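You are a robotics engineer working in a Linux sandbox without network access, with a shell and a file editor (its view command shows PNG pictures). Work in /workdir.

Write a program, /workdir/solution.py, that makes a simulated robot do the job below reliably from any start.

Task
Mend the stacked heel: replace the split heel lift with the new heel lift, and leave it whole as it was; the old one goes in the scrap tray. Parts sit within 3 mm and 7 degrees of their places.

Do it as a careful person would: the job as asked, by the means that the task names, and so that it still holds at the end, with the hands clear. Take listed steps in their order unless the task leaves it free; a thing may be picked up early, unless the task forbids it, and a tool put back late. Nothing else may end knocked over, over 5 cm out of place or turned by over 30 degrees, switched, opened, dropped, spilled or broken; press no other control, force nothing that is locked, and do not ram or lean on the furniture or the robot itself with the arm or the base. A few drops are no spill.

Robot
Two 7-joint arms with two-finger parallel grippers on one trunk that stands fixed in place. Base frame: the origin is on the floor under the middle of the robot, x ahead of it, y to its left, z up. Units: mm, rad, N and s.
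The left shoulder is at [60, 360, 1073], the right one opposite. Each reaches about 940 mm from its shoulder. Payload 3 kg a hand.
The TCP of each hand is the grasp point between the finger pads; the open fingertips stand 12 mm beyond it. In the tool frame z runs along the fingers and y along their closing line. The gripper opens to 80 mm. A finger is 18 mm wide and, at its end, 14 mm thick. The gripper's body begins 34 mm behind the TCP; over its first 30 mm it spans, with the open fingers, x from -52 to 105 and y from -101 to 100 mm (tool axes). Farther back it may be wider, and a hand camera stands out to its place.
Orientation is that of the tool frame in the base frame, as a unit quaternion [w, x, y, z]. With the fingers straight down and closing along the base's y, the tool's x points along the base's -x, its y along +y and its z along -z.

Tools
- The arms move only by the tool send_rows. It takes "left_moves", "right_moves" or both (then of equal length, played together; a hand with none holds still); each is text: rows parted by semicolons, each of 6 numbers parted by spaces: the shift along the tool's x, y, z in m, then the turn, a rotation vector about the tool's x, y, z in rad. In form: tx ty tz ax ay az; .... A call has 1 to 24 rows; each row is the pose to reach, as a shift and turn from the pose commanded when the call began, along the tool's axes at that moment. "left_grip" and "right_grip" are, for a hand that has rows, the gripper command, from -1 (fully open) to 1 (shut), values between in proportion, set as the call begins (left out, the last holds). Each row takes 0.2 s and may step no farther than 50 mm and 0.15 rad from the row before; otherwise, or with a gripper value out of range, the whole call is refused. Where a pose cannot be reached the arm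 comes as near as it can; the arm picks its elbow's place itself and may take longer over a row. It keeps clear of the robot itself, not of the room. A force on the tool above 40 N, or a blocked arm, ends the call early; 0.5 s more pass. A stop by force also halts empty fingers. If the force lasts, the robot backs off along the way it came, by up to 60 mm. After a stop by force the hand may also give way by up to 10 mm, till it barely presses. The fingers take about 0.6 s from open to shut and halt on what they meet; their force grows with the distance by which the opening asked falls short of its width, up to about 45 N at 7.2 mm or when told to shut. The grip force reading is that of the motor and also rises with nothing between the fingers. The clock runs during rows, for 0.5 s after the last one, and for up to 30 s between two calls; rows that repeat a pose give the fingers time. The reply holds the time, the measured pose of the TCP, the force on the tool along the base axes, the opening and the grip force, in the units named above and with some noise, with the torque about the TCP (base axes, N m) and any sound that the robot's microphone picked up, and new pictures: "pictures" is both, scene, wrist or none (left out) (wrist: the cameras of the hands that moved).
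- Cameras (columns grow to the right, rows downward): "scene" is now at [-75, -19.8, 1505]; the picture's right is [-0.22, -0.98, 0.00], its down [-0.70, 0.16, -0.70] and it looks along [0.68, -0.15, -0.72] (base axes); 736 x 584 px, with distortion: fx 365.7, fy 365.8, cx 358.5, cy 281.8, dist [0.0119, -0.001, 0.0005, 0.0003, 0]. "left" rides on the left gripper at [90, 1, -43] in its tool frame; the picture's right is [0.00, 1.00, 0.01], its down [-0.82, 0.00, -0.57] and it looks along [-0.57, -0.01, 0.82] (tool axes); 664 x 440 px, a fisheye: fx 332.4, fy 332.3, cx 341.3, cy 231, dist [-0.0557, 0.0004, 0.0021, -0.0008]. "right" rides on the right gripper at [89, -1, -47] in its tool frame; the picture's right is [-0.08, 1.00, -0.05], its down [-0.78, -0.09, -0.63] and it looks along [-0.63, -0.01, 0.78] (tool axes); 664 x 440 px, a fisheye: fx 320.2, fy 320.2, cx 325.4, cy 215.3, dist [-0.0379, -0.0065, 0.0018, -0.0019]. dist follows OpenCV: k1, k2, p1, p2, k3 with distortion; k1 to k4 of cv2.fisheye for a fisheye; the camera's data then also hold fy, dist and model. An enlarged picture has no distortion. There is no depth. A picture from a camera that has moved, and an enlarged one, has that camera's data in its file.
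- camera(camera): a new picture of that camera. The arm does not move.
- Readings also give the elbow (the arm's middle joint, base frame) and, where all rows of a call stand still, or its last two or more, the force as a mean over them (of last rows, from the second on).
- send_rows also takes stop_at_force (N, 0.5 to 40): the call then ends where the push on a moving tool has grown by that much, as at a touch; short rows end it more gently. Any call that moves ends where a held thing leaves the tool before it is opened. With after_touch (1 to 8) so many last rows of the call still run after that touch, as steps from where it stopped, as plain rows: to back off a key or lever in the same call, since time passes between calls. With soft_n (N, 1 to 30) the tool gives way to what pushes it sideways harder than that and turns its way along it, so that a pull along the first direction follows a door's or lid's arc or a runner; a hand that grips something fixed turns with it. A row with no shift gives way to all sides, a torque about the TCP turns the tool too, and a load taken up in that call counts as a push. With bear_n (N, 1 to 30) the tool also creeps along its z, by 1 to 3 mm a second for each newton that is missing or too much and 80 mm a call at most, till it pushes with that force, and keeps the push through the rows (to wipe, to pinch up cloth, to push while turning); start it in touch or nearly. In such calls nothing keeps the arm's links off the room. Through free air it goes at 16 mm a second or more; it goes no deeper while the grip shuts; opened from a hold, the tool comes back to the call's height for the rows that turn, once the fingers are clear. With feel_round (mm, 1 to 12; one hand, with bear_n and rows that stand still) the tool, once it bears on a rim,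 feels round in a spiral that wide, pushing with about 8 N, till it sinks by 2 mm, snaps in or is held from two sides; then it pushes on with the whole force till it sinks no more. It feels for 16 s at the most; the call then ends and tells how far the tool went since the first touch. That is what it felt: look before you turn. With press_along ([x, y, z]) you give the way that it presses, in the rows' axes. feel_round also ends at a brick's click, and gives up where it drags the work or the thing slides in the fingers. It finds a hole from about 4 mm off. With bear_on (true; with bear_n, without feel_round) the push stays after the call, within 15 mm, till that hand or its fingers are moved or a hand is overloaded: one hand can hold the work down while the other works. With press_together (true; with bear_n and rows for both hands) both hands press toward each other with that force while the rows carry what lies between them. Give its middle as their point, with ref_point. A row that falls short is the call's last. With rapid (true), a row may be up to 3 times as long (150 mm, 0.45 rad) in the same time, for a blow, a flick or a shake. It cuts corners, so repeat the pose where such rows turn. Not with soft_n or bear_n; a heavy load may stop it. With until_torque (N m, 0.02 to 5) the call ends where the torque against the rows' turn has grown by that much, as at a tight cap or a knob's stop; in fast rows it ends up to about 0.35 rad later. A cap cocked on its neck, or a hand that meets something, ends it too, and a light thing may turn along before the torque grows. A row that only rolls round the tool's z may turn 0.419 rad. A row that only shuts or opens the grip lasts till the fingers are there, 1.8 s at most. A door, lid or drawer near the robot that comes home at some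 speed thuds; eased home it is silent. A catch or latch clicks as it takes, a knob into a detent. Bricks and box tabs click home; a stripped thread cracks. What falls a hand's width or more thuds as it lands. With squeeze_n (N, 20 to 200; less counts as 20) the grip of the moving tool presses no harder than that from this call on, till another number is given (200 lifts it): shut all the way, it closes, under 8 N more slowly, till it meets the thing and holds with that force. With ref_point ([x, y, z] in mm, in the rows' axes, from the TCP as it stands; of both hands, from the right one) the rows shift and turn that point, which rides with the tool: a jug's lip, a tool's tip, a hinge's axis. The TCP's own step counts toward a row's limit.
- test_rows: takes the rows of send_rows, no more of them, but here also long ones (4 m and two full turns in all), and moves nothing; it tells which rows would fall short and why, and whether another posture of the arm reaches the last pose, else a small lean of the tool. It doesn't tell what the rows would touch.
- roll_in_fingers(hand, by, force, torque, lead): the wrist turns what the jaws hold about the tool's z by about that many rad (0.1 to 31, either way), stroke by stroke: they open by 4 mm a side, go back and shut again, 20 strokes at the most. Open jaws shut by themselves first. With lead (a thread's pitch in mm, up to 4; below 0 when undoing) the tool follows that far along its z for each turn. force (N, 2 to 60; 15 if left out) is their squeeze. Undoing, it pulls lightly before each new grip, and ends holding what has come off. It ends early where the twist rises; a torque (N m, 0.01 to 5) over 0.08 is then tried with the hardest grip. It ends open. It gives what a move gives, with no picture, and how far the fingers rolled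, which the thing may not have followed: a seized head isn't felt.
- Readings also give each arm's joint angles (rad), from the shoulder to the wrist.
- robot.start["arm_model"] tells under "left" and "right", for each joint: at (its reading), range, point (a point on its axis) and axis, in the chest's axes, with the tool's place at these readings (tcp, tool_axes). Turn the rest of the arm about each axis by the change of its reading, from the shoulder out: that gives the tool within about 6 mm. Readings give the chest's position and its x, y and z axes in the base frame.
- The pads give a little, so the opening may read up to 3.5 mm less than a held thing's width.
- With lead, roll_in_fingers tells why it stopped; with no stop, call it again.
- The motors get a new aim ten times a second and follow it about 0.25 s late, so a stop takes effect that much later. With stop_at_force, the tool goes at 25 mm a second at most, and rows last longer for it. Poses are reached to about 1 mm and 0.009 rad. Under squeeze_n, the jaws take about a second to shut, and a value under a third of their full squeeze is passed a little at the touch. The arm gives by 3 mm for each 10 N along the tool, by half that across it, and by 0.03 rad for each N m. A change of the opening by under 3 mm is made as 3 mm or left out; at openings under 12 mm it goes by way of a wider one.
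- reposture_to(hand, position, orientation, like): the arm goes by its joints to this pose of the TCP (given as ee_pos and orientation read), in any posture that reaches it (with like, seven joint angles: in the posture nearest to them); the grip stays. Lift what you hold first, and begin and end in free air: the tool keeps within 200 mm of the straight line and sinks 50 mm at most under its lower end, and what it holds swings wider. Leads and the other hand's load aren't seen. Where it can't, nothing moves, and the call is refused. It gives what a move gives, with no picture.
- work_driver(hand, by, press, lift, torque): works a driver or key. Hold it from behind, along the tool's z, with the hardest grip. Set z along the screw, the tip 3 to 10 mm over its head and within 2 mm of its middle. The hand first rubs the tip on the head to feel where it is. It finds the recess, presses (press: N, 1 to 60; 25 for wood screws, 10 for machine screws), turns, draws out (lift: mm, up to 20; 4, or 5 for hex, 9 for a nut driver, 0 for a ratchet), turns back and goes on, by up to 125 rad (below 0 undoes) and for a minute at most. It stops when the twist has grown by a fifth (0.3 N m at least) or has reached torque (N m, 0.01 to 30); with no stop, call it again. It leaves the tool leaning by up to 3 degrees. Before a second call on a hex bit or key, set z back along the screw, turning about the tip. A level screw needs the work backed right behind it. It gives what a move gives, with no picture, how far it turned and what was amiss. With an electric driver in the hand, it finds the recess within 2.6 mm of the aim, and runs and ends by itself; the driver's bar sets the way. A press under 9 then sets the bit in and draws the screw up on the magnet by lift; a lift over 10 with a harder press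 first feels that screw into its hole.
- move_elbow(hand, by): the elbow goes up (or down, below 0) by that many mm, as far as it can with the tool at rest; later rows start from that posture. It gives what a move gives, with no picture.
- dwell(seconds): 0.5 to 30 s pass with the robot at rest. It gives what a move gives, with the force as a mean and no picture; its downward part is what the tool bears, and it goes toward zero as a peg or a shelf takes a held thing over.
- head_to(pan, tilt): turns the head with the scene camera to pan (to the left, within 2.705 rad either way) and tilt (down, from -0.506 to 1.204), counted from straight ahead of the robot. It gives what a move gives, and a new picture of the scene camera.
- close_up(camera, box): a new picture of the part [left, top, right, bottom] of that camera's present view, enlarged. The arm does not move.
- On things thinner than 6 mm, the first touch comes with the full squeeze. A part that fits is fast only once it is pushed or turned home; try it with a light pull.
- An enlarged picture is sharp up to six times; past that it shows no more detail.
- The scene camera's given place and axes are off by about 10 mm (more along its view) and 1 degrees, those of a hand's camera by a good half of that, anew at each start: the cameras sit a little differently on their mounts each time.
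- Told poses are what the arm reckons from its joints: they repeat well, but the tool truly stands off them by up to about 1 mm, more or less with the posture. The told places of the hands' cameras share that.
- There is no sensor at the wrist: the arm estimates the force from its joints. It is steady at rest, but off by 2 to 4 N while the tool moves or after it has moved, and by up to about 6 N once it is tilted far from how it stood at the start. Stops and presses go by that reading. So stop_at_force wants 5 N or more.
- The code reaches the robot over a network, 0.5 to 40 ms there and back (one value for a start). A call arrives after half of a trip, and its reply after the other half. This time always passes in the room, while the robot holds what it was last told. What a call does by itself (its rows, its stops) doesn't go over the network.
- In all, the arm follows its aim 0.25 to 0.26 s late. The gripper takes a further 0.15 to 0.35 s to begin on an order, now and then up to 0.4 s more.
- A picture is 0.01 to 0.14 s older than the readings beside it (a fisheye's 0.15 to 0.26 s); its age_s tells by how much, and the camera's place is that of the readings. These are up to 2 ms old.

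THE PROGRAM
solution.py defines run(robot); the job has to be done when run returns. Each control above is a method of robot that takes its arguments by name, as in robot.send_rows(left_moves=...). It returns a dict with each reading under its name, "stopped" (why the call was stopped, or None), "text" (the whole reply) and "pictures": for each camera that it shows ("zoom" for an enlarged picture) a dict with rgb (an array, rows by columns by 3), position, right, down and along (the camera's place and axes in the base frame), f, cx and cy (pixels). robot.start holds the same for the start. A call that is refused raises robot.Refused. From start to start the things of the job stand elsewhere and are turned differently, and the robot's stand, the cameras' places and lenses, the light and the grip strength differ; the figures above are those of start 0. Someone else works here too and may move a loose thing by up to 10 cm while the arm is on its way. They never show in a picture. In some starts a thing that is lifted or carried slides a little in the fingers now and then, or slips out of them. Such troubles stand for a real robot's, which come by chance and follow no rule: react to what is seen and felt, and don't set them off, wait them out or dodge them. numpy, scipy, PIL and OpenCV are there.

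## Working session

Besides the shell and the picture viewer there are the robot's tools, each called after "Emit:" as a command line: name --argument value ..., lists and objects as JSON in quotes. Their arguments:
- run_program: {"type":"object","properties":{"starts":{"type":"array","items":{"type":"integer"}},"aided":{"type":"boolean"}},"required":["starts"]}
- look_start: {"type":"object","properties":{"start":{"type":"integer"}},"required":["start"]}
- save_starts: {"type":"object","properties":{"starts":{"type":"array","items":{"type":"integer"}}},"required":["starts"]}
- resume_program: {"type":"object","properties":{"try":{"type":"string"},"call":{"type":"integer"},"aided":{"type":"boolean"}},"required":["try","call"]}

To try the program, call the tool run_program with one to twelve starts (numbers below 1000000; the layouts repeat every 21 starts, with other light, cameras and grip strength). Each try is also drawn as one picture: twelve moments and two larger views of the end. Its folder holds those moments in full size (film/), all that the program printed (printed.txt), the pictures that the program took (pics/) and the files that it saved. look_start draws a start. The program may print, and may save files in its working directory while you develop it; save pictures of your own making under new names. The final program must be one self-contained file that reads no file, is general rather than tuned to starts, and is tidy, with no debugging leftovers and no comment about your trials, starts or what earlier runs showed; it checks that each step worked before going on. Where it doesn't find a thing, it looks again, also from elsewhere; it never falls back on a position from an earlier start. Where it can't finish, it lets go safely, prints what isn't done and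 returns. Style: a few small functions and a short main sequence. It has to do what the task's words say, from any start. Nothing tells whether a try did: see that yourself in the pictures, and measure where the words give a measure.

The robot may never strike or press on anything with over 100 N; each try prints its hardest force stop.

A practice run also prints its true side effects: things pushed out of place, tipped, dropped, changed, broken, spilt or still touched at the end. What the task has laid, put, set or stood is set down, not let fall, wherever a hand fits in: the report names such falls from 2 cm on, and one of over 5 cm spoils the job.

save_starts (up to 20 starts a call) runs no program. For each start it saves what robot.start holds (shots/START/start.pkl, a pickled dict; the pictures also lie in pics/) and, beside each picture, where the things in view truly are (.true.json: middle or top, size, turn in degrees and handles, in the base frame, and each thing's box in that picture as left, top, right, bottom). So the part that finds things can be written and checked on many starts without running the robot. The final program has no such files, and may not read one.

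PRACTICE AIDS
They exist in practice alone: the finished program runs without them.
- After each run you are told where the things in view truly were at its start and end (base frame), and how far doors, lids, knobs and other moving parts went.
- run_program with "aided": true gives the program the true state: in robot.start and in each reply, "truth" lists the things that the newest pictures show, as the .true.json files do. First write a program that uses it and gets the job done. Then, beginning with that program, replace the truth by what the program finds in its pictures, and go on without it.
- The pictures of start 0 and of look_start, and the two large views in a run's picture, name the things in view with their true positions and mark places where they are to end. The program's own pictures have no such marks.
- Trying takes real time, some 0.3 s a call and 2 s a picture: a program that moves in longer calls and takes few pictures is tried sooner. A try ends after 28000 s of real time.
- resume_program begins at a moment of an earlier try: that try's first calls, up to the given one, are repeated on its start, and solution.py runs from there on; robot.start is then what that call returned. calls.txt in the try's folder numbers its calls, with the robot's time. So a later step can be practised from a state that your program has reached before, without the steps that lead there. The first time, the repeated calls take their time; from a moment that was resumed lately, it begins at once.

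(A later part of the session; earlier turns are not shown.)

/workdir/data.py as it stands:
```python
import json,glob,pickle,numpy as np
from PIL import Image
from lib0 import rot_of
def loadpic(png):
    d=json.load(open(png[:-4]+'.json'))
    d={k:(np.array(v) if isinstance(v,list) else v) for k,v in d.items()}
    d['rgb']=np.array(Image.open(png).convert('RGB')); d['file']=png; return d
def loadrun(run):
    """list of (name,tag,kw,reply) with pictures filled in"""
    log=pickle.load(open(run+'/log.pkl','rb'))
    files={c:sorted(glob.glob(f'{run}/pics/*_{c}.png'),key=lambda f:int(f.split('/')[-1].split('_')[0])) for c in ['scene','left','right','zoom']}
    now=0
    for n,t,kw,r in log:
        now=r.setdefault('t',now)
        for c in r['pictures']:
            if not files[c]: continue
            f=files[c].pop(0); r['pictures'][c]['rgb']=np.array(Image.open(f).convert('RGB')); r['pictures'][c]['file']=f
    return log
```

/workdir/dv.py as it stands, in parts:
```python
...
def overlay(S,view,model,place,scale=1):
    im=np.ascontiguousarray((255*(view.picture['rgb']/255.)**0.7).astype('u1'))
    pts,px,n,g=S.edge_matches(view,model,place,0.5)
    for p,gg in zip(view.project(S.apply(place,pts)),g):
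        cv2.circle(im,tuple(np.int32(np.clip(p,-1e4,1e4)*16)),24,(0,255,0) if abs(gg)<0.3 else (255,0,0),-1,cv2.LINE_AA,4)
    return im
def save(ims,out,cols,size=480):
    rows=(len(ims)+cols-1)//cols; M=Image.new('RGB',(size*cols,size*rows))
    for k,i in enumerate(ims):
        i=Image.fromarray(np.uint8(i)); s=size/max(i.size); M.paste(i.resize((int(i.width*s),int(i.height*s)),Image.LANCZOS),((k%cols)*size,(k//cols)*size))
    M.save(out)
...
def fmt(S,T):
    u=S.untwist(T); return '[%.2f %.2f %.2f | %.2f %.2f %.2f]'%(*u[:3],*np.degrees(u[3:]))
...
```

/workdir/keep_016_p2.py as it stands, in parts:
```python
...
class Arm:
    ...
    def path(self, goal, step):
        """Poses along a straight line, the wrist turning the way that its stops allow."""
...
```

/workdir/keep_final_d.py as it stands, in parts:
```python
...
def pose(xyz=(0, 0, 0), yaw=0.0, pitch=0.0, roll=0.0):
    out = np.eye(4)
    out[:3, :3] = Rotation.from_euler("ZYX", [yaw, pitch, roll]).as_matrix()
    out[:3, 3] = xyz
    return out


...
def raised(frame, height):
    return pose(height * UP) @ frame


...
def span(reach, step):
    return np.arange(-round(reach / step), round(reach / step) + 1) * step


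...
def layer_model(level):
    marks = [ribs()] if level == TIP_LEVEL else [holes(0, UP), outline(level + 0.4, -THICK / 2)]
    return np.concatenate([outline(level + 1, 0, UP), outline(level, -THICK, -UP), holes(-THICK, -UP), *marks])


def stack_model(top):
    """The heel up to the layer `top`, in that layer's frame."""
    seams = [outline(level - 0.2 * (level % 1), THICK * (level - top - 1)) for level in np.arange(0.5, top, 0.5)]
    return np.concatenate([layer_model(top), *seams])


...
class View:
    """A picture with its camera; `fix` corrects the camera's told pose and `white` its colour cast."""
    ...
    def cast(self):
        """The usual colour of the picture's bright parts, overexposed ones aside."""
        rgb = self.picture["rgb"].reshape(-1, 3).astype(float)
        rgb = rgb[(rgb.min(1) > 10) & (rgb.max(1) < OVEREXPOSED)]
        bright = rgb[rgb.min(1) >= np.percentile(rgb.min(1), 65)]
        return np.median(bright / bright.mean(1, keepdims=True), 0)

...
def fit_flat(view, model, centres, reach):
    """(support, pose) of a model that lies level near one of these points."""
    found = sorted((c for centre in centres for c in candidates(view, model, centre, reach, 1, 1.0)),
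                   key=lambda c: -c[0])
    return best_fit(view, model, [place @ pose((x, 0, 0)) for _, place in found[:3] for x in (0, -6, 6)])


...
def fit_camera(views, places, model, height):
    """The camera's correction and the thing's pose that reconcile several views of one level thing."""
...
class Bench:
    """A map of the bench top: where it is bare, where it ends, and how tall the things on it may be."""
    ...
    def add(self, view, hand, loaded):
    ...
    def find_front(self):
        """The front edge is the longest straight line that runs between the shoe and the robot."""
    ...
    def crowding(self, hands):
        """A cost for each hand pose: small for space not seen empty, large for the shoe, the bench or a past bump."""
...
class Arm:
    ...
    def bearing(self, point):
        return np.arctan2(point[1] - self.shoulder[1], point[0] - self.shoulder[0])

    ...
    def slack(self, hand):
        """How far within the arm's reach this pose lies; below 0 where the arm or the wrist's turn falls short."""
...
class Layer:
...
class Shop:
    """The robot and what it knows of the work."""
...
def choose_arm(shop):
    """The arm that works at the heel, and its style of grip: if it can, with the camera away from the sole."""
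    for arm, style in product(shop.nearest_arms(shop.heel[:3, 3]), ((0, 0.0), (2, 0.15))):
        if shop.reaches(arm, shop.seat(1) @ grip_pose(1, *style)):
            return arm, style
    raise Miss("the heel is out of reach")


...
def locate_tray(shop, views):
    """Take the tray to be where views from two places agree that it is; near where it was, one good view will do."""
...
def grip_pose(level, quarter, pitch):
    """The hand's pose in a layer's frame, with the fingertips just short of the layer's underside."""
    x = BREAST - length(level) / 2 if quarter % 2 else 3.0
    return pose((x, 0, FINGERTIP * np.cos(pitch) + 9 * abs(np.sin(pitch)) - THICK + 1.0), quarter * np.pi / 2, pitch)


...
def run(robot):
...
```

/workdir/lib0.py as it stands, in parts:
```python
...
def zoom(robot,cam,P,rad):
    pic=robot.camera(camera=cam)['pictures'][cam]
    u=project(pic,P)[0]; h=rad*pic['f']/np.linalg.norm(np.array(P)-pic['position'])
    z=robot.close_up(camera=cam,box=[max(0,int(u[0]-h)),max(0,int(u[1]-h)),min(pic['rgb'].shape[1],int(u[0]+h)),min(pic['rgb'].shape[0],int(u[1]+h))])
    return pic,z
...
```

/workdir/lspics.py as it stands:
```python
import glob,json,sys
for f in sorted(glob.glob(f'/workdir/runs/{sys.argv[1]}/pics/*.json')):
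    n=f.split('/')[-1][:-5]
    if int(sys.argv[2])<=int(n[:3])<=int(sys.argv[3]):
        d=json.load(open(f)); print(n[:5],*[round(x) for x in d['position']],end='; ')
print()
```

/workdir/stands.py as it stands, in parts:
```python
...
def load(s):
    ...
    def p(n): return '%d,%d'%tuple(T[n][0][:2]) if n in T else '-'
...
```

```bash
cd /workdir && python3 - <<'E'
import json
for c in ('scene','right'):
    j=json.load(open(f'shots/2039/pics/000_{c}.true.json')); j=j if isinstance(j,list) else j.get('things',j)
    print([x['name'] for x in j]); 
print(j[0])
E
ls shots | sort -n | tr '\n' ' ' | cut -c1-1500; ls shots | wc -l; python3 stands.py 0 | tail -45 | cut -c1-150
```

```text
['heel lift', 'new heel lift', 'heel lift', 'heel lift', 'rubber heel tip', 'split heel lift', 'heel scrap', 'scrap tray', 'lift rest']
['heel lift', 'new heel lift', 'heel lift', 'heel lift', 'rubber heel tip', 'split heel lift', 'heel scrap', 'scrap tray', 'lift rest']
{'name': 'heel lift', 'centre': [716.0, -337.0, 840.0], 'size': [59.0, 58.0, 10.0], 'yaw': -93.0, 'tilt': 0, 'foot_top_z': [835.0, 845.0], 'box': [416, 299, 461, 331]}
0 1 2 3 4 5 6 7 8 9 10 11 12 13 14 15 16 17 18 19 24 25 26 27 28 30 35 36 38 39 42 43 44 45 46 47 48 49 50 51 52 53 54 55 56 57 58 59 60 61 63 64 65 66 67 68 69 70 71 72 73 74 75 76 77 78 79 80 81 82 84 85 86 87 88 89 90 91 92 93 102 111 112 114 123 132 133 135 144 153 154 156 165 174 175 177 186 195 196 198 207 216 217 219 228 237 238 240 249 258 259 261 270 279 280 282 291 300 301 303 2005 2025 2037 2039 2043 420000 420001 420002 420003 420004 420005 420006 420007 420008 420009 420010 420011 420012 420013 420014 420015 420016 420017 420018 420019 
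145
8 L8 pan -0.91 brg -0.99 heel 366,-790 -133 slr new 581,-485 tray 165,-955 L 526 -33 1035 R 334 -433 1134
27 L6 pan 0.95 brg 0.89 heel 458,780 -6 slr new - tray 765,724 L 425 545 1142 R 531 3 1044
30 L9 pan 1.09 brg 0.96 heel 316,702 -1 slr new -5,638 tray 551,696 L 302 429 1138 R 408 40 1059
48 L6 pan 0.97 brg 0.89 heel 458,780 -6 slr new 51,807 tray 765,724 L 325 478 1104 R 608 4 1142
49 L7 pan 0.39 brg 0.23 heel 714,221 -51 slr new 470,502 tray 845,26 L 533 420 1149 R 650 -12 1050
50 L8 pan -0.86 brg -0.99 heel 366,-790 -133 slr new 581,-485 tray 165,-955 L 485 -3 1089 R 429 -448 1133
60 L18 pan -0.96 brg -1.07 heel 236,-716 -140 slr new 475,-524 tray 13,-847 L 576 -103 1056 R 68 -779 1036
69 L6 pan -0.76 brg -0.84 heel 462,-688 -141 slr new 769,-419 tray 205,-865 L 485 -6 1093 R 394 -460 1079
71 L8 pan -0.83 brg -1.00 heel 366,-790 -133 slr new 581,-485 tray 165,-955 L 525 -14 1041 R 364 -436 1059
92 L8 pan -0.84 brg -1.00 heel 366,-790 -133 slr new 581,-485 tray - L 405 -66 1123 R 421 -452 1051
93 L9 pan -0.76 brg -0.85 heel 416,-651 -136 slr new 598,-379 tray 245,-813 L 484 -26 1128 R 403 -552 1031
114 L9 pan 0.97 brg 0.97 heel 316,702 -1 slr new - tray 551,696 L 345 473 1065 R 406 56 1070
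123 L18 pan -0.94 brg -1.08 heel 236,-716 -140 slr new 475,-524 tray - L 485 -11 1060 R 375 -407 1037
165 L18 pan -1.04 brg -1.06 heel 236,-716 -140 slr new 475,-524 tray - L 479 -77 1038 R 404 -533 1111
175 L7 pan 0.29 brg 0.24 heel 714,221 -51 slr new 470,502 tray 845,26 L 511 453 1147 R 406 -55 1068
177 L9 pan 1.04 brg 0.96 heel 316,702 -1 slr new -5,638 tray 551,696 L 355 441 1113 R 477 87 1098
186 L18 pan -1.19 brg -1.04 heel 236,-716 -140 slr new 475,-524 tray 13,-847 L 334 -28 1136 R 319 -421 1098
198 L9 pan -0.79 brg -0.85 heel 416,-651 -136 slr new 598,-379 tray 245,-813 L 404 -65 1088 R 305 -452 1129
228 L18 pan -1.01 brg -1.07 heel 236,-717 -140 slr new 475,-525 tray 12,-847 L 333 -42 1120 R 67 -779 1043
261 L9 pan -1.07 brg -1.02 heel 273,-720 -136 slr new 455,-448 tray - L 609 -30 1095 R 440 -488 1130
303 L9 pan -0.72 brg -0.86 heel 416,-651 -136 slr new 598,-379 tray 245,-813 L 533 -23 1116 R 413 -560 1046
2025 L9 pan -0.89 brg -1.04 heel 273,-720 -136 slr new 455,-448 tray 102,-882 L 482 -48 1028 R 337 -484 1053
420007 L7 pan 0.30 brg 0.24 heel 714,221 -51 slr new 470,502 tray 845,26 L 392 393 1134 R 677 -32 1050
420008 L8 pan -0.90 brg -0.99 heel 366,-790 -133 slr new 581,-485 tray 165,-955 L 548 -95 1101 R 68 -779 1041
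420009 L9 pan 1.29 brg 0.93 heel 316,702 -1 slr new -5,638 tray 551,696 L 436 489 1079 R 477 87 1134
420018 L18 pan -0.83 brg -1.09 heel 236,-716 -140 slr new 475,-524 tray 13,-847 L 408 -38 1112 R 68 -780 1077
145
```

Emit:
save_starts --starts '[5004,5025,5046,5067,5088,5109,5130,5151,5011,5032,5053,5074,5095,5116,5014,5035,5056,5077,5098,5119]'

```text
shots/5004: start.pkl, pics/000_scene.true.json, pics/000_right.true.json, pics/000_left.true.json
shots/5025: start.pkl, pics/000_scene.true.json, pics/000_right.true.json, pics/000_left.true.json
shots/5046: start.pkl, pics/000_scene.true.json, pics/000_right.true.json, pics/000_left.true.json
shots/5067: start.pkl, pics/000_scene.true.json, pics/000_right.true.json, pics/000_left.true.json
shots/5088: start.pkl, pics/000_scene.true.json, pics/000_right.true.json, pics/000_left.true.json
shots/5109: start.pkl, pics/000_scene.true.json, pics/000_right.true.json, pics/000_left.true.json
shots/5130: start.pkl, pics/000_scene.true.json, pics/000_right.true.json, pics/000_left.true.json
shots/5151: start.pkl, pics/000_scene.true.json, pics/000_right.true.json, pics/000_left.true.json
shots/5011: start.pkl, pics/000_scene.true.json, pics/000_right.true.json, pics/000_left.true.json
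shots/5032: start.pkl, pics/000_scene.true.json, pics/000_right.true.json, pics/000_left.true.json
shots/5053: start.pkl, pics/000_scene.true.json, pics/000_right.true.json, pics/000_left.true.json
shots/5074: start.pkl, pics/000_scene.true.json, pics/000_right.true.json, pics/000_left.true.json
shots/5095: start.pkl, pics/000_scene.true.json, pics/000_right.true.json, pics/000_left.true.json
shots/5116: start.pkl, pics/000_scene.true.json, pics/000_right.true.json, pics/000_left.true.json
shots/5014: start.pkl, pics/000_scene.true.json, pics/000_right.true.json, pics/000_left.true.json
shots/5035: start.pkl, pics/000_scene.true.json, pics/000_right.true.json, pics/000_left.true.json
shots/5056: start.pkl, pics/000_scene.true.json, pics/000_right.true.json, pics/000_left.true.json
shots/5077: start.pkl, pics/000_scene.true.json, pics/000_right.true.json, pics/000_left.true.json
shots/5098: start.pkl, pics/000_scene.true.json, pics/000_right.true.json, pics/000_left.true.json
shots/5119: start.pkl, pics/000_scene.true.json, pics/000_right.true.json, pics/000_left.true.json
```

```bash
cd /workdir && cat > stands2.py <<'E'
import os,collections,numpy as np
from stands import load
D=collections.defaultdict(lambda: collections.defaultdict(list))
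for s in sorted(int(x) for x in os.listdir('shots')):
    st,T,seen=load(s)
    if 'rubber heel tip' not in T: print(s,'no heel'); continue
    h,y=T['rubber heel tip']
    key=next((k for k in D[s%21] if abs(k[0]-h[0])+abs(k[1]-h[1])<12),(int(h[0]),int(h[1]),int(y)))
    D[s%21][key].append((s,T))
def d(p): return '%d/%d'%(np.hypot(p[0]-60,p[1]+360),np.hypot(p[0]-60,p[1]-360))
for L in sorted(D):
    for k,v in D[L].items():
        n=next((T['new heel lift'] for s,T in v if 'new heel lift' in T),None); t=next((T['heel scrap'] for s,T in v if 'heel scrap' in T),None)
        print('L%d'%L,'n%d'%len(v),v[0][0],k,d(k),'new',n and ('%d,%d y%d'%(*n[0][:2],n[1]),d(n[0])),'tray',t and d(t[0]))
E
python3 stands2.py | tr -d "'()"
```

```text
L0 n6 0 723, -249, -90 672/900 new 635,-494 y154, 590/1029 tray 693/700
L1 n5 1 712, -263, -88 659/901 new 693,-74 y144, 694/767 tray 665/1124
L2 n6 2 716, -341, -93 656/960 new 640,-563 y75, 614/1090 tray 657/763
L3 n6 3 737, -283, -92 681/933 new 701,50 y-172, 760/712 tray 614/1118
L4 n6 4 717, -314, -88 658/941 new 706,-2 y-125, 738/740 tray 651/1141
L5 n6 5 761, -318, -90 702/975 new 697,12 y103, 737/725 tray 691/1151
L6 n8 6 780, -458, -96 726/1089 new 807,-50 y146, 808/852 tray 777/1305
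L6 n2 27 458, 780, -6 1207/578 new 51,807 y-124, 1167/447 tray 1293/793
L6 n2 69 462, -688, -141 518/1122 new 769,-419 y101, 711/1053 tray 525/1233
L6 n12 90 692, -347, -96 632/948 new 718,60 y146, 780/723 tray 646/1166
L6 n1 5004 469, -617, -141 483/1059 new 777,-348 y101, 717/1007 tray 461/1165
L7 n13 7 662, -349, -96 602/930 new 687,23 y-143, 734/711 tray 597/1091
L7 n3 49 714, 221, -51 874/668 new 470,502 y-98, 954/433 tray 874/853
L8 n5 8 366, -790, -133 527/1190 new 581,-485 y-90, 535/992 tray 604/1319
L9 n8 9 702, -316, -91 643/932 new 638,5 y-115, 683/678 tray 664/1111
L9 n4 30 316, 702, -1 1092/427 new -5,638 y-25, 1000/285 tray 1164/594
L9 n3 93 416, -651, -136 459/1071 new 598,-379 y-160, 538/914 tray 489/1187
L9 n2 261 273, -720, -136 418/1100 new 455,-448 y-160, 404/899 tray 523/1242
L10 n5 10 732, -180, -83 695/862 new 589,170 y-112, 748/562 tray 637/1005
L11 n4 11 756, -244, -87 705/921 new 706,52 y124, 766/715 tray 741/1125
L12 n4 12 729, -325, -94 669/957 new 686,-658 y-60, 693/1195 tray 716/678
L13 n10 13 716, -287, -91 660/921 new 705,116 y-53, 801/689 tray 621/1125
L14 n5 14 746, -250, -87 694/917 new 636,46 y-115, 704/656 tray 654/1137
L15 n5 15 721, -272, -85 666/914 new 699,-653 y-136, 702/1197 tray 719/675
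L16 n10 16 716, -305, -93 658/934 new 759,78 y137, 824/753 tray 598/1072
L17 n5 17 776, -309, -85 717/979 new 640,68 y-124, 720/649 tray 792/1243
L18 n9 18 674, -339, -95 614/930 new 707,-35 y-119, 724/758 tray 594/1096
L18 n6 60 236, -716, -140 397/1090 new 475,-524 y-164, 446/976 tray 489/1207
L19 n4 19 751, -230, -89 703/908 new 703,-574 y24, 677/1133 tray 741/720
```

```bash
cd /workdir && cat > omap.py <<'E'
"""omap.build(S,RUN): shop + bench map of a clean run, rebuilt offline from its pictures (needs shots/START)"""
import os,glob,json,pickle,types,numpy as np
from data import loadpic
from stands import load
def build(S,run,upto=5):
    st,T,_=load(int(run.split('start')[1])); P=f'runs/{run}/pics/'
    h,y=T['rubber heel tip']; heel=S.pose(h+(0,0,5),np.radians(y)); model=S.stack_model(4)
    shop=S.Shop(types.SimpleNamespace(start=st)); shop.heel=heel; shop.main,shop.style=S.choose_arm(shop); a=shop.main
    wide=sorted(glob.glob(P+f'*_{a.side}.png'))[1:]
    cache=f'v/fix_{run}.pkl'
    if not os.path.exists(cache):
        views=[S.View(loadpic(f)) for f in sorted(glob.glob(P+'*zoom.png')) if f<wide[1]][-7:]
        places=[S.fit_flat(v,model,heel[:3,3]+np.outer(S.span(24,6),S.UP),45)[1] for v in views]
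        pickle.dump(S.fit_camera(views,places,model,heel[2,3]),open(cache,'wb'))
    a.fix,shop.heel,worst=pickle.load(open(cache,'rb')); a.calibrated=True
    a.white=S.View(loadpic(wide[2])).cast(); shop.bench=S.Bench(shop.heel); shop.views=[]
    for f in wide[3:3+upto]:
        v=S.View(loadpic(f),a.fix,a.white); shop.bench.add(v,v.told@np.linalg.inv(a.mount),False); shop.views.append(v)
        if len(shop.views)==5: shop.bench.find_front()
    try: S.locate_tray(shop,shop.views)
    except S.Miss: shop.tray=S.pose((0,0,0))
    shop.T,shop.worst=T,worst
    return shop
E
cat > v/t2.py <<'E'
import sys; sys.path.insert(0,'/workdir')
import keep_final_d as S, omap, numpy as np
from itertools import product
shop=omap.build(S,'049_start2043'); print(shop.worst,shop.heel[:3,3],shop.bench.height,shop.T['new heel lift'])
p,y=shop.T['new heel lift']; L=S.Layer('new',1,S.pose(p+(0,0,5),np.radians(y))); shop.layers=[L]
for arm,q in product(shop.arms,range(4)):
    print(arm.side,q,[(pt,round(arm.slack(h:=L.place@S.grip_pose(1,q,pt))),round(arm.slack(S.raised(h,shop.clear_z-h[2,3]))),int(shop.bench.crowding([h])[0])) for pt in (-.6,-.45,-.3,0,.3,.45,.6)])
print(np.degrees(shop.main.bearing(p)))
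E
python3 v/t2.py; python3 -c "
from stands import load
print(load(6)[1]['rubber heel tip'])"
```

```text
1.3216077188557165 [ 780.34876061 -457.14809532  867.00003927] 712.0000392668362 (array([807., -50., 731.]), 146.0)
right 0 [(-0.6, -122, -113, 1076), (-0.45, -101, -95, 32), (-0.3, -82, -76, 9), (0, -47, -39, 12), (0.3, -20, -6, 6), (0.45, -11, 7, 6), (0.6, -4, 19, 6)]
right 1 [(-0.6, -1, -1, 1061), (-0.45, -1, -1, 20), (-0.3, -1, -1, 18), (0, -1, -1, 9), (0.3, -1, -1, 12), (0.45, -1, -1, 6), (0.6, -1, -1, 6)]
right 2 [(-0.6, -4, 19, 1055), (-0.45, -11, 7, 17), (-0.3, -20, -6, 6), (0, -47, -39, 12), (0.3, -82, -76, 9), (0.45, -101, -95, 15), (0.6, -122, -113, 21)]
right 3 [(-0.6, 17, 46, 1055), (-0.45, 6, 29, 17), (-0.3, -9, 8, 12), (0, -50, -42, 9), (0.3, -102, -97, 12), (0.45, -130, -125, 6), (0.6, -158, -153, 12)]
left 0 [(-0.6, -217, -213, 1076), (-0.45, -183, -180, 32), (-0.3, -150, -147, 9), (0, -89, -81, 12), (0.3, -39, -22, 6), (0.45, -21, 3, 6), (0.6, -9, 23, 6)]
left 1 [(-0.6, -117, -103, 1061), (-0.45, -109, -98, 20), (-0.3, -102, -93, 18), (0, -94, -86, 9), (0.3, -92, -82, 12), (0.45, -93, -81, 6), (0.6, -97, -81, 6)]
left 2 [(-0.6, -9, 23, 1055), (-0.45, -21, 3, 17), (-0.3, -39, -22, 6), (0, -89, -81, 12), (0.3, -150, -147, 9), (0.45, -183, -180, 15), (0.6, -217, -213, 21)]
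left 3 [(-0.6, -97, -81, 1055), (-0.45, -93, -81, 17), (-0.3, -92, -82, 12), (0, -94, -86, 9), (0.3, -102, -93, 12), (0.45, -109, -98, 6), (0.6, -117, -103, 12)]
22.540838591968534
(array([ 780., -458.,  879.]), -96.0)
```

```bash
cd /workdir; python3 lspics.py 049_start2037 262 330; cat > v/t3.py <<'E'
import sys,glob; sys.path.insert(0,'/workdir')
import keep_final_d as S, omap, numpy as np
from dv import *
shop=omap.build(S,'049_start2037'); print(shop.bench.height)
model=S.layer_model(3); place=S.pose((678,155,shop.bench.height+10)); ims=[]
fs=[f for f in sorted(glob.glob('runs/049_start2037/pics/*zoom.png')) if 268<=int(f.split('/')[-1][:3])<=286]
for f in fs:
    v=S.View(loadpic(f)); fit,p=S.fit_flat(v,model,place[:3,3]+np.outer(S.span(12,6),S.UP),35)
    print(f[-12:],round(fit,2),fmt(S,p)); ims.append(overlay(S,v,model,p))
save(ims,'v/a.png',4,380)
E
python3 v/t3.py
```

```text
268_r 495 43 1077; 269_z 495 43 1077; 274_z 589 184 1056; 276_z 609 257 1027; 278_z 622 82 1017; 280_z 561 116 1098; 282_z 585 189 987; 284_z 633 244 1057; 286_z 696 250 988; 289_z 590 184 1057; 291_z 613 251 1028; 293_z 624 81 1018; 295_z 561 116 1098; 297_z 585 189 987; 299_z 634 244 1057; 301_z 694 250 987; 304_z 590 185 1058; 306_z 613 250 1027; 308_z 624 77 1018; 310_z 562 117 1098; 312_z 584 189 988; 314_z 634 243 1057; 316_z 694 250 988; 319_z 590 185 1058; 321_z 613 251 1027; 323_z 622 82 1018; 325_z 562 115 1098; 327_z 583 182 987; 329_z 635 244 1058; 
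728.0008213044773
269_zoom.png 0.58 [666.06 150.72 754.34 | 0.00 0.00 -86.45]
274_zoom.png 0.5 [674.57 159.12 753.98 | 0.00 0.00 -86.33]
276_zoom.png 0.44 [675.26 161.46 752.92 | 0.00 0.00 -86.46]
278_zoom.png 0.59 [672.37 151.87 754.09 | 0.00 0.00 -86.21]
280_zoom.png 0.52 [673.15 157.83 757.61 | 0.00 0.00 -86.31]
282_zoom.png 0.51 [673.25 160.18 752.51 | 0.00 0.00 -86.45]
284_zoom.png 0.55 [679.49 158.56 747.65 | 0.00 0.00 -86.28]
286_zoom.png 0.53 [681.37 157.76 748.12 | 0.00 0.00 -86.22]
```

View /workdir/v/a.png

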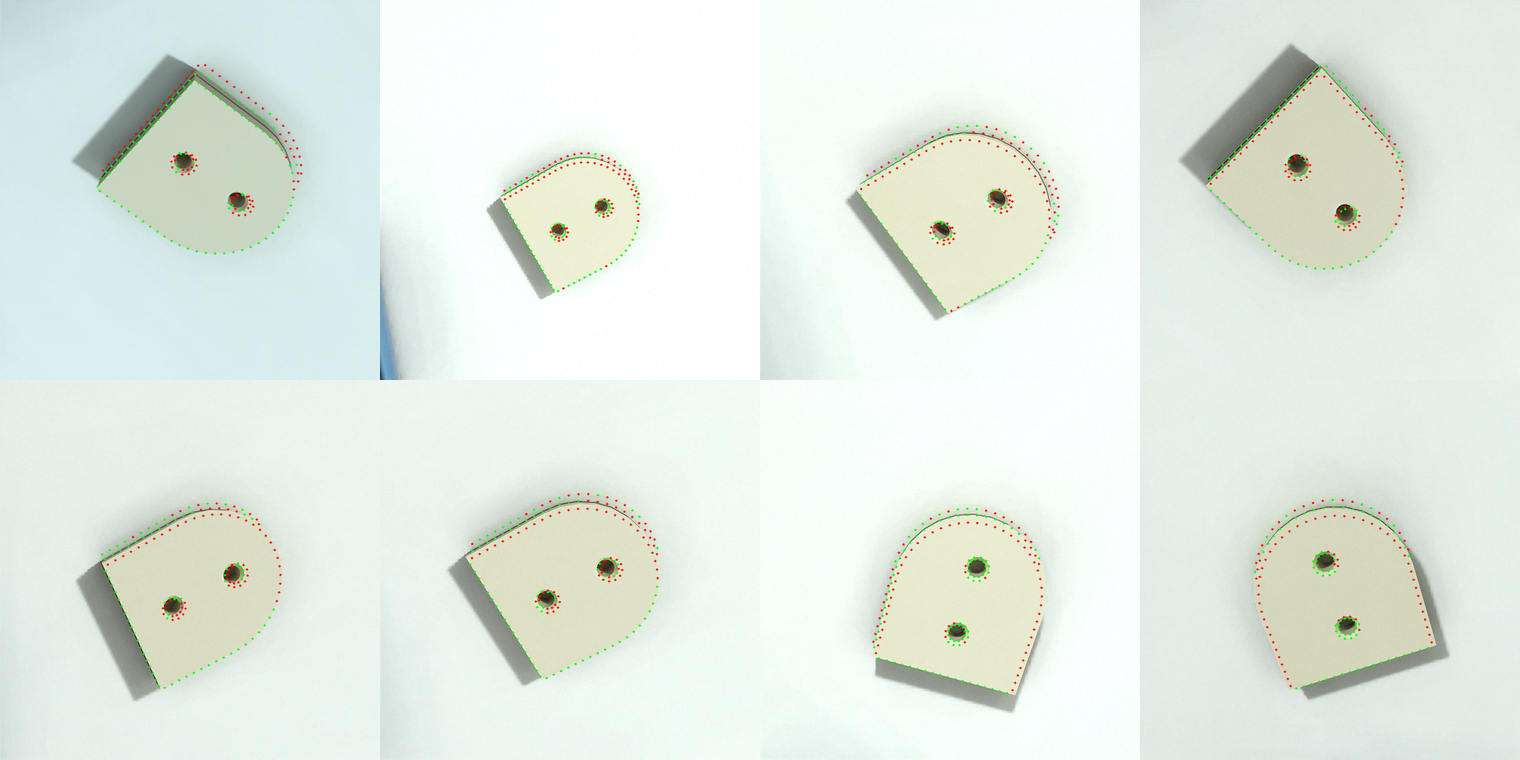

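```bash
cd /workdir; sed -n 140,160p p1.py; sed -n 260,410p p1.py; cat runs/049_start2037/printed.txt | cut -c1-140 | head -8
```

```text
def layer_model(level):
    marks = [ribs()] if level == TIP_LEVEL else [holes(0, UP), outline(level + 0.4, -THICK / 2)]
    return np.concatenate([outline(level + 1, 0, UP), outline(level, -THICK, -UP), holes(-THICK, -UP), *marks])


def stack_model(top):
    """The heel up to the layer `top`, in that layer's frame."""
    seams = [outline(level - 0.2 * (level % 1), THICK * (level - top - 1)) for level in np.arange(0.5, top, 0.5)]
    return np.concatenate([layer_model(top), *seams])


def tray_model():
    """The tray's silhouette: the foot of a wall that faces the camera, the rim of any other."""
    sides = []
    for quarter in range(4):
        out, along = pose(yaw=quarter * np.pi / 2)[:3, :2].T
        rim = out * TRAY / 2 + np.outer(span(abs(along @ TRAY) / 2 - 10, 4), along)
        sides += [edge(rim, along, UP - 8 * out, UP - 8 * out), edge(rim - TRAY[2] * UP, along, out, out)]
    return np.concatenate(sides)

def drawn(view, model, places):
    """Pixels and unit directions of a model's edges."""
    pixels = view.project(apply(places, model[:, 0]))
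    along = view.project(apply(places, model[:, 0] + 0.1 * model[:, 1])) - pixels
    return pixels, along / (norm(along, axis=-1, keepdims=True) + 1e-12)


def doubled(directions):
    x, y = np.moveaxis(directions, -1, 0)
    return np.stack([x * x - y * y, 2 * x * y], -1)


def candidates(view, model, centre, reach, count, step=1.5):
    """The best (score, pose) matches of a model's upper face on the level plane through `centre`."""
    face = model[model[:, 3, 2] == 1]
    half = int(norm(face[:, 0], axis=1).max() / step) + 2
    plan, points = view.from_above(centre, reach + half * step, step)
    field = plan.edge_field(0.8).astype(np.float32)
    yaws, scores = np.radians(np.arange(0, 360, 5)), []
    for yaw in yaws:
        turned = face[:, :2] @ pose(yaw=yaw)[:2, :3].T * (1, -1)
        columns, rows = np.rint(turned[:, 0] / step + half).astype(int).T
        template = np.zeros((2 * half + 1, 2 * half + 1, 2), np.float32)
        np.add.at(template, (rows, columns), doubled(turned[:, 1]) / len(face))
        scores.append(cv2.matchTemplate(field, template, cv2.TM_CCORR))
    best, turn = np.max(scores, 0), np.argmax(scores, 0)
    peaks = sorted(zip(*np.nonzero(best == ndimage.maximum_filter(best, int(20 / step)))), key=lambda p: -best[p])
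    return [(best[r, c], pose(points[r + half, c + half], yaws[turn[r, c]])) for r, c in peaks[:count]]


def best_places(view, model, places, blur, count=1):
    """Distinct ones of these similar poses at which the model's edges agree best with the picture."""
    middle = places[len(places) // 2]
    model = visible(model, middle, view)
    field = view.edge_field(max(blur * view.pixels_per_mm(middle[:3, 3]), 0.8))
    scores = []
    for batch in np.array_split(places, len(places) // 2000 + 1):
        pixels, along = drawn(view, model, batch)
        scores.append(((sample(field, pixels) * doubled(along)).sum(-1) * view.inside(pixels)).mean(-1))
    ranked, best = places[np.argsort(-np.concatenate(scores))], []
    while len(ranked) and len(best) < count:
        best.append(ranked[0])
        marks = apply(ranked, model[::12, 0])
        ranked = ranked[norm(marks - marks[0], axis=-1).max(1) > 4 * blur]
    return best


def edge_matches(view, model, place, reach):
    """For each visible model point: the picture's edge next to it, the normal there (mm per pixel), the gap in mm."""
    model = visible(model, place, view)
    pixels, along = drawn(view, model, place)
    across = along[:, ::-1] * (1, -1)
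    scale = view.pixels_per_mm(place[:3, 3])
    ticks = span(max(reach * scale, 1.5) + 3, 0.5)
    probes = pixels[:, None] + ticks[:, None] * across[:, None]
    profile = np.mean([sample(view.tone, probes + side * scale * along[:, None]) for side in span(0.5, 0.25)], 0)
    slope = np.sqrt(ndimage.gaussian_filter1d((np.gradient(profile, 0.5, axis=1) ** 2).sum(-1), 0.45 * scale, axis=1))
    before, middle, after = slope[:, :-2], slope[:, 1:-1], slope[:, 2:]
    peak = (middle > before) & (middle >= after) & (middle > 0.004 + 1.5 * np.percentile(slope, 20))
    merit = peak * np.sqrt(middle) * np.exp(-0.5 * (ticks[1:-1] / max(0.6 * reach * scale, 1)) ** 2)
    at = np.arange(len(model)), merit.argmax(1)
    bend = np.minimum(before[at] - 2 * middle[at] + after[at], -1e-9)
    gap = ticks[1:-1][at[1]] + 0.25 * (before[at] - after[at]) / bend
    gap[~(peak[at] & view.inside(pixels))] = np.nan
    return model[:, 0], pixels + gap[:, None] * across, across / scale, gap / scale


def misfit(view, matches, place, camera=None):
    points, pixels, normals, gaps = matches
    return ((view.project(apply(place, points), camera) - pixels) * normals).sum(1)[np.isfinite(gaps)]


def support(view, model, place):
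    """The share of the model's visible edges that the picture bears out."""
    gaps = edge_matches(view, model, place, 0.5)[3]
    return np.mean(np.abs(gaps) < max(0.3, 0.8 / view.pixels_per_mm(place[:3, 3])))


def refine(view, model, place, free=(0, 1, 2, 5)):
    """Fit the pose along these of its own six axes."""
    axes = np.eye(6)[list(free)] * (1, 1, 1, 0.03, 0.03, 0.03)
    for reach in (2.0, 1.4, 1.0, 0.7, 0.5):
        matches = edge_matches(view, model, place, reach)
        step = least_squares(lambda x: np.r_[misfit(view, matches, place @ twist(x @ axes)), 0.01 * x],
                             np.zeros(len(free)), loss="cauchy", f_scale=reach / 4, max_nfev=12).x
        place = place @ twist(step @ axes)
    return place


def best_fit(view, model, guesses, free=(0, 1, 2, 5)):
    """(support, pose) of the best refined guess."""
    places = [refine(view, model, guess, free) for guess in guesses]
    return max(((support(view, model, place), place) for place in places), key=lambda fit: fit[0])


def fit_flat(view, model, centres, reach):
    """(support, pose) of a model that lies level near one of these points."""
    found = sorted((c for centre in centres for c in candidates(view, model, centre, reach, 1, 1.0)),
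                   key=lambda c: -c[0])
    return best_fit(view, model, [place @ pose((x, 0, 0)) for _, place in found[:3] for x in (0, -6, 6)])


def fit_loose(view, model, place):
    """(support, pose) of a layer that lies about there: as expected if that fits, else leaning or upside down."""
    near = place @ twist(grid(span(4, 1), span(4, 1), span(2, 2), [0], [0], span(0.08, 0.04)))
    fits = [best_fit(view, model, [place, *best_places(view, model, near, 0.5, 3)])]
    leans = twist(grid(span(4.5, 1.5), span(4.5, 1.5), [0], span(0.5, 0.125), span(0.5, 0.125), span(0.16, 0.08)))
    for face, doubt in ((place, 0.07), (turned_over(place), 0.12)):
        if max(fit for fit, _ in fits) < 0.78:
            fit, found = best_fit(view, model, best_places(view, model, face @ leans, 0.7, 6), range(6))
            fits.append((fit - doubt, found))
    print("#   fits", [round(f, 2) for f, _ in fits])
    return max(fits, key=lambda fit: fit[0])


def fit_camera(views, places, model, height):
    """The camera's correction and the thing's pose that reconcile several views of one level thing."""
    def unpack(x):
        return twist(x[:6] * (1, 1, 1, 0.01, 0.01, 0.01)), places[0] @ pose(x[6:9], 0.01 * x[9])

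    def anchor(x):
        return np.r_[0.02 * x[:6], 30 * (unpack(x)[1][2, 3] - height)]

    def pose_errors(x):
        fix, place = unpack(x)
        errors = [untwist(inv(place) @ v.told @ fix @ inv(v.camera) @ p) for v, p in zip(views, places)]
        return np.r_[(np.array(errors) * (1, 1, 1, 10, 10, 50)).ravel(), anchor(x)]

    def edge_errors(x):
        fix, place = unpack(x)
        return np.concatenate([*(misfit(v, m, place, v.told @ fix) for v, m in zip(views, matches)), anchor(x)])

    matches = [edge_matches(v, model, refine(v, model, p, range(6)), 0.5) for v, p in zip(views, places)]
    x = least_squares(pose_errors, np.zeros(10), loss="soft_l1").x
    x = least_squares(edge_errors, x, loss="soft_l1").x
    return *unpack(x), np.abs(pose_errors(x)[:-7]).max()


def crack_marks(view, heel):
    """For each lift, how dark the darkest upright mark is that crosses its side."""
    dips = []
    for level in np.arange(0.25, TIP_LEVEL, 0.5):
        side = np.sign((inv(heel) @ view.camera)[1, 3]) * width(level) / 2
        line = grid(np.arange(-9, BREAST - 2, 0.2), [side], [THICK * (level - TIP_LEVEL - 1)])
        light = view.tones_at(apply(heel, line)).mean(1)
        dips.append((ndimage.median_filter(light, 41, mode="nearest") - light).max())
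    return np.reshape(dips, (-1, 2)).min(1)
Trying again: the right hand did not arrive (stopped in row 5 (right hand): the held thing left the tool; the commanded pose is now the meas
Trying again: the right hand did not arrive (stopped in row 9 (right hand): the held thing left the tool; the commanded pose is now the meas
Trying again: the right hand did not arrive (stopped in row 7 (right hand): the held thing left the tool; the commanded pose is now the meas
Trying again: the views of the left camera do not agree
Trying again: the views of the left camera do not agree
Trying again: the views of the left camera do not agree
Trying again: the left camera had too few good views to be calibrated
Trying again: the left camera had too few good views to be calibrated
```

```bash
cd /workdir && cat > v/t4.py <<'E'
import sys,glob; sys.path.insert(0,'/workdir')
import keep_final_d as S, omap, numpy as np
from dv import *
ims=[]
for run in ('049_start2039','049_start2037','049_start2043'):
    shop=omap.build(S,run); b=shop.bench
    t=cv2.applyColorMap(np.uint8(np.clip(b.tops,0,200)*1.27),cv2.COLORMAP_TURBO)[...,::-1].copy()
    t[(b.tops>46)&(S.ndimage.minimum_filter(b.tops,3)<=46)]=255
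    ims.append(np.rot90(t[:,180:380]))
Image.fromarray(np.vstack(ims)).resize((1120,1200),0).save('v/a.png')
E
python3 v/t4.py
```

```text
(no output)
```

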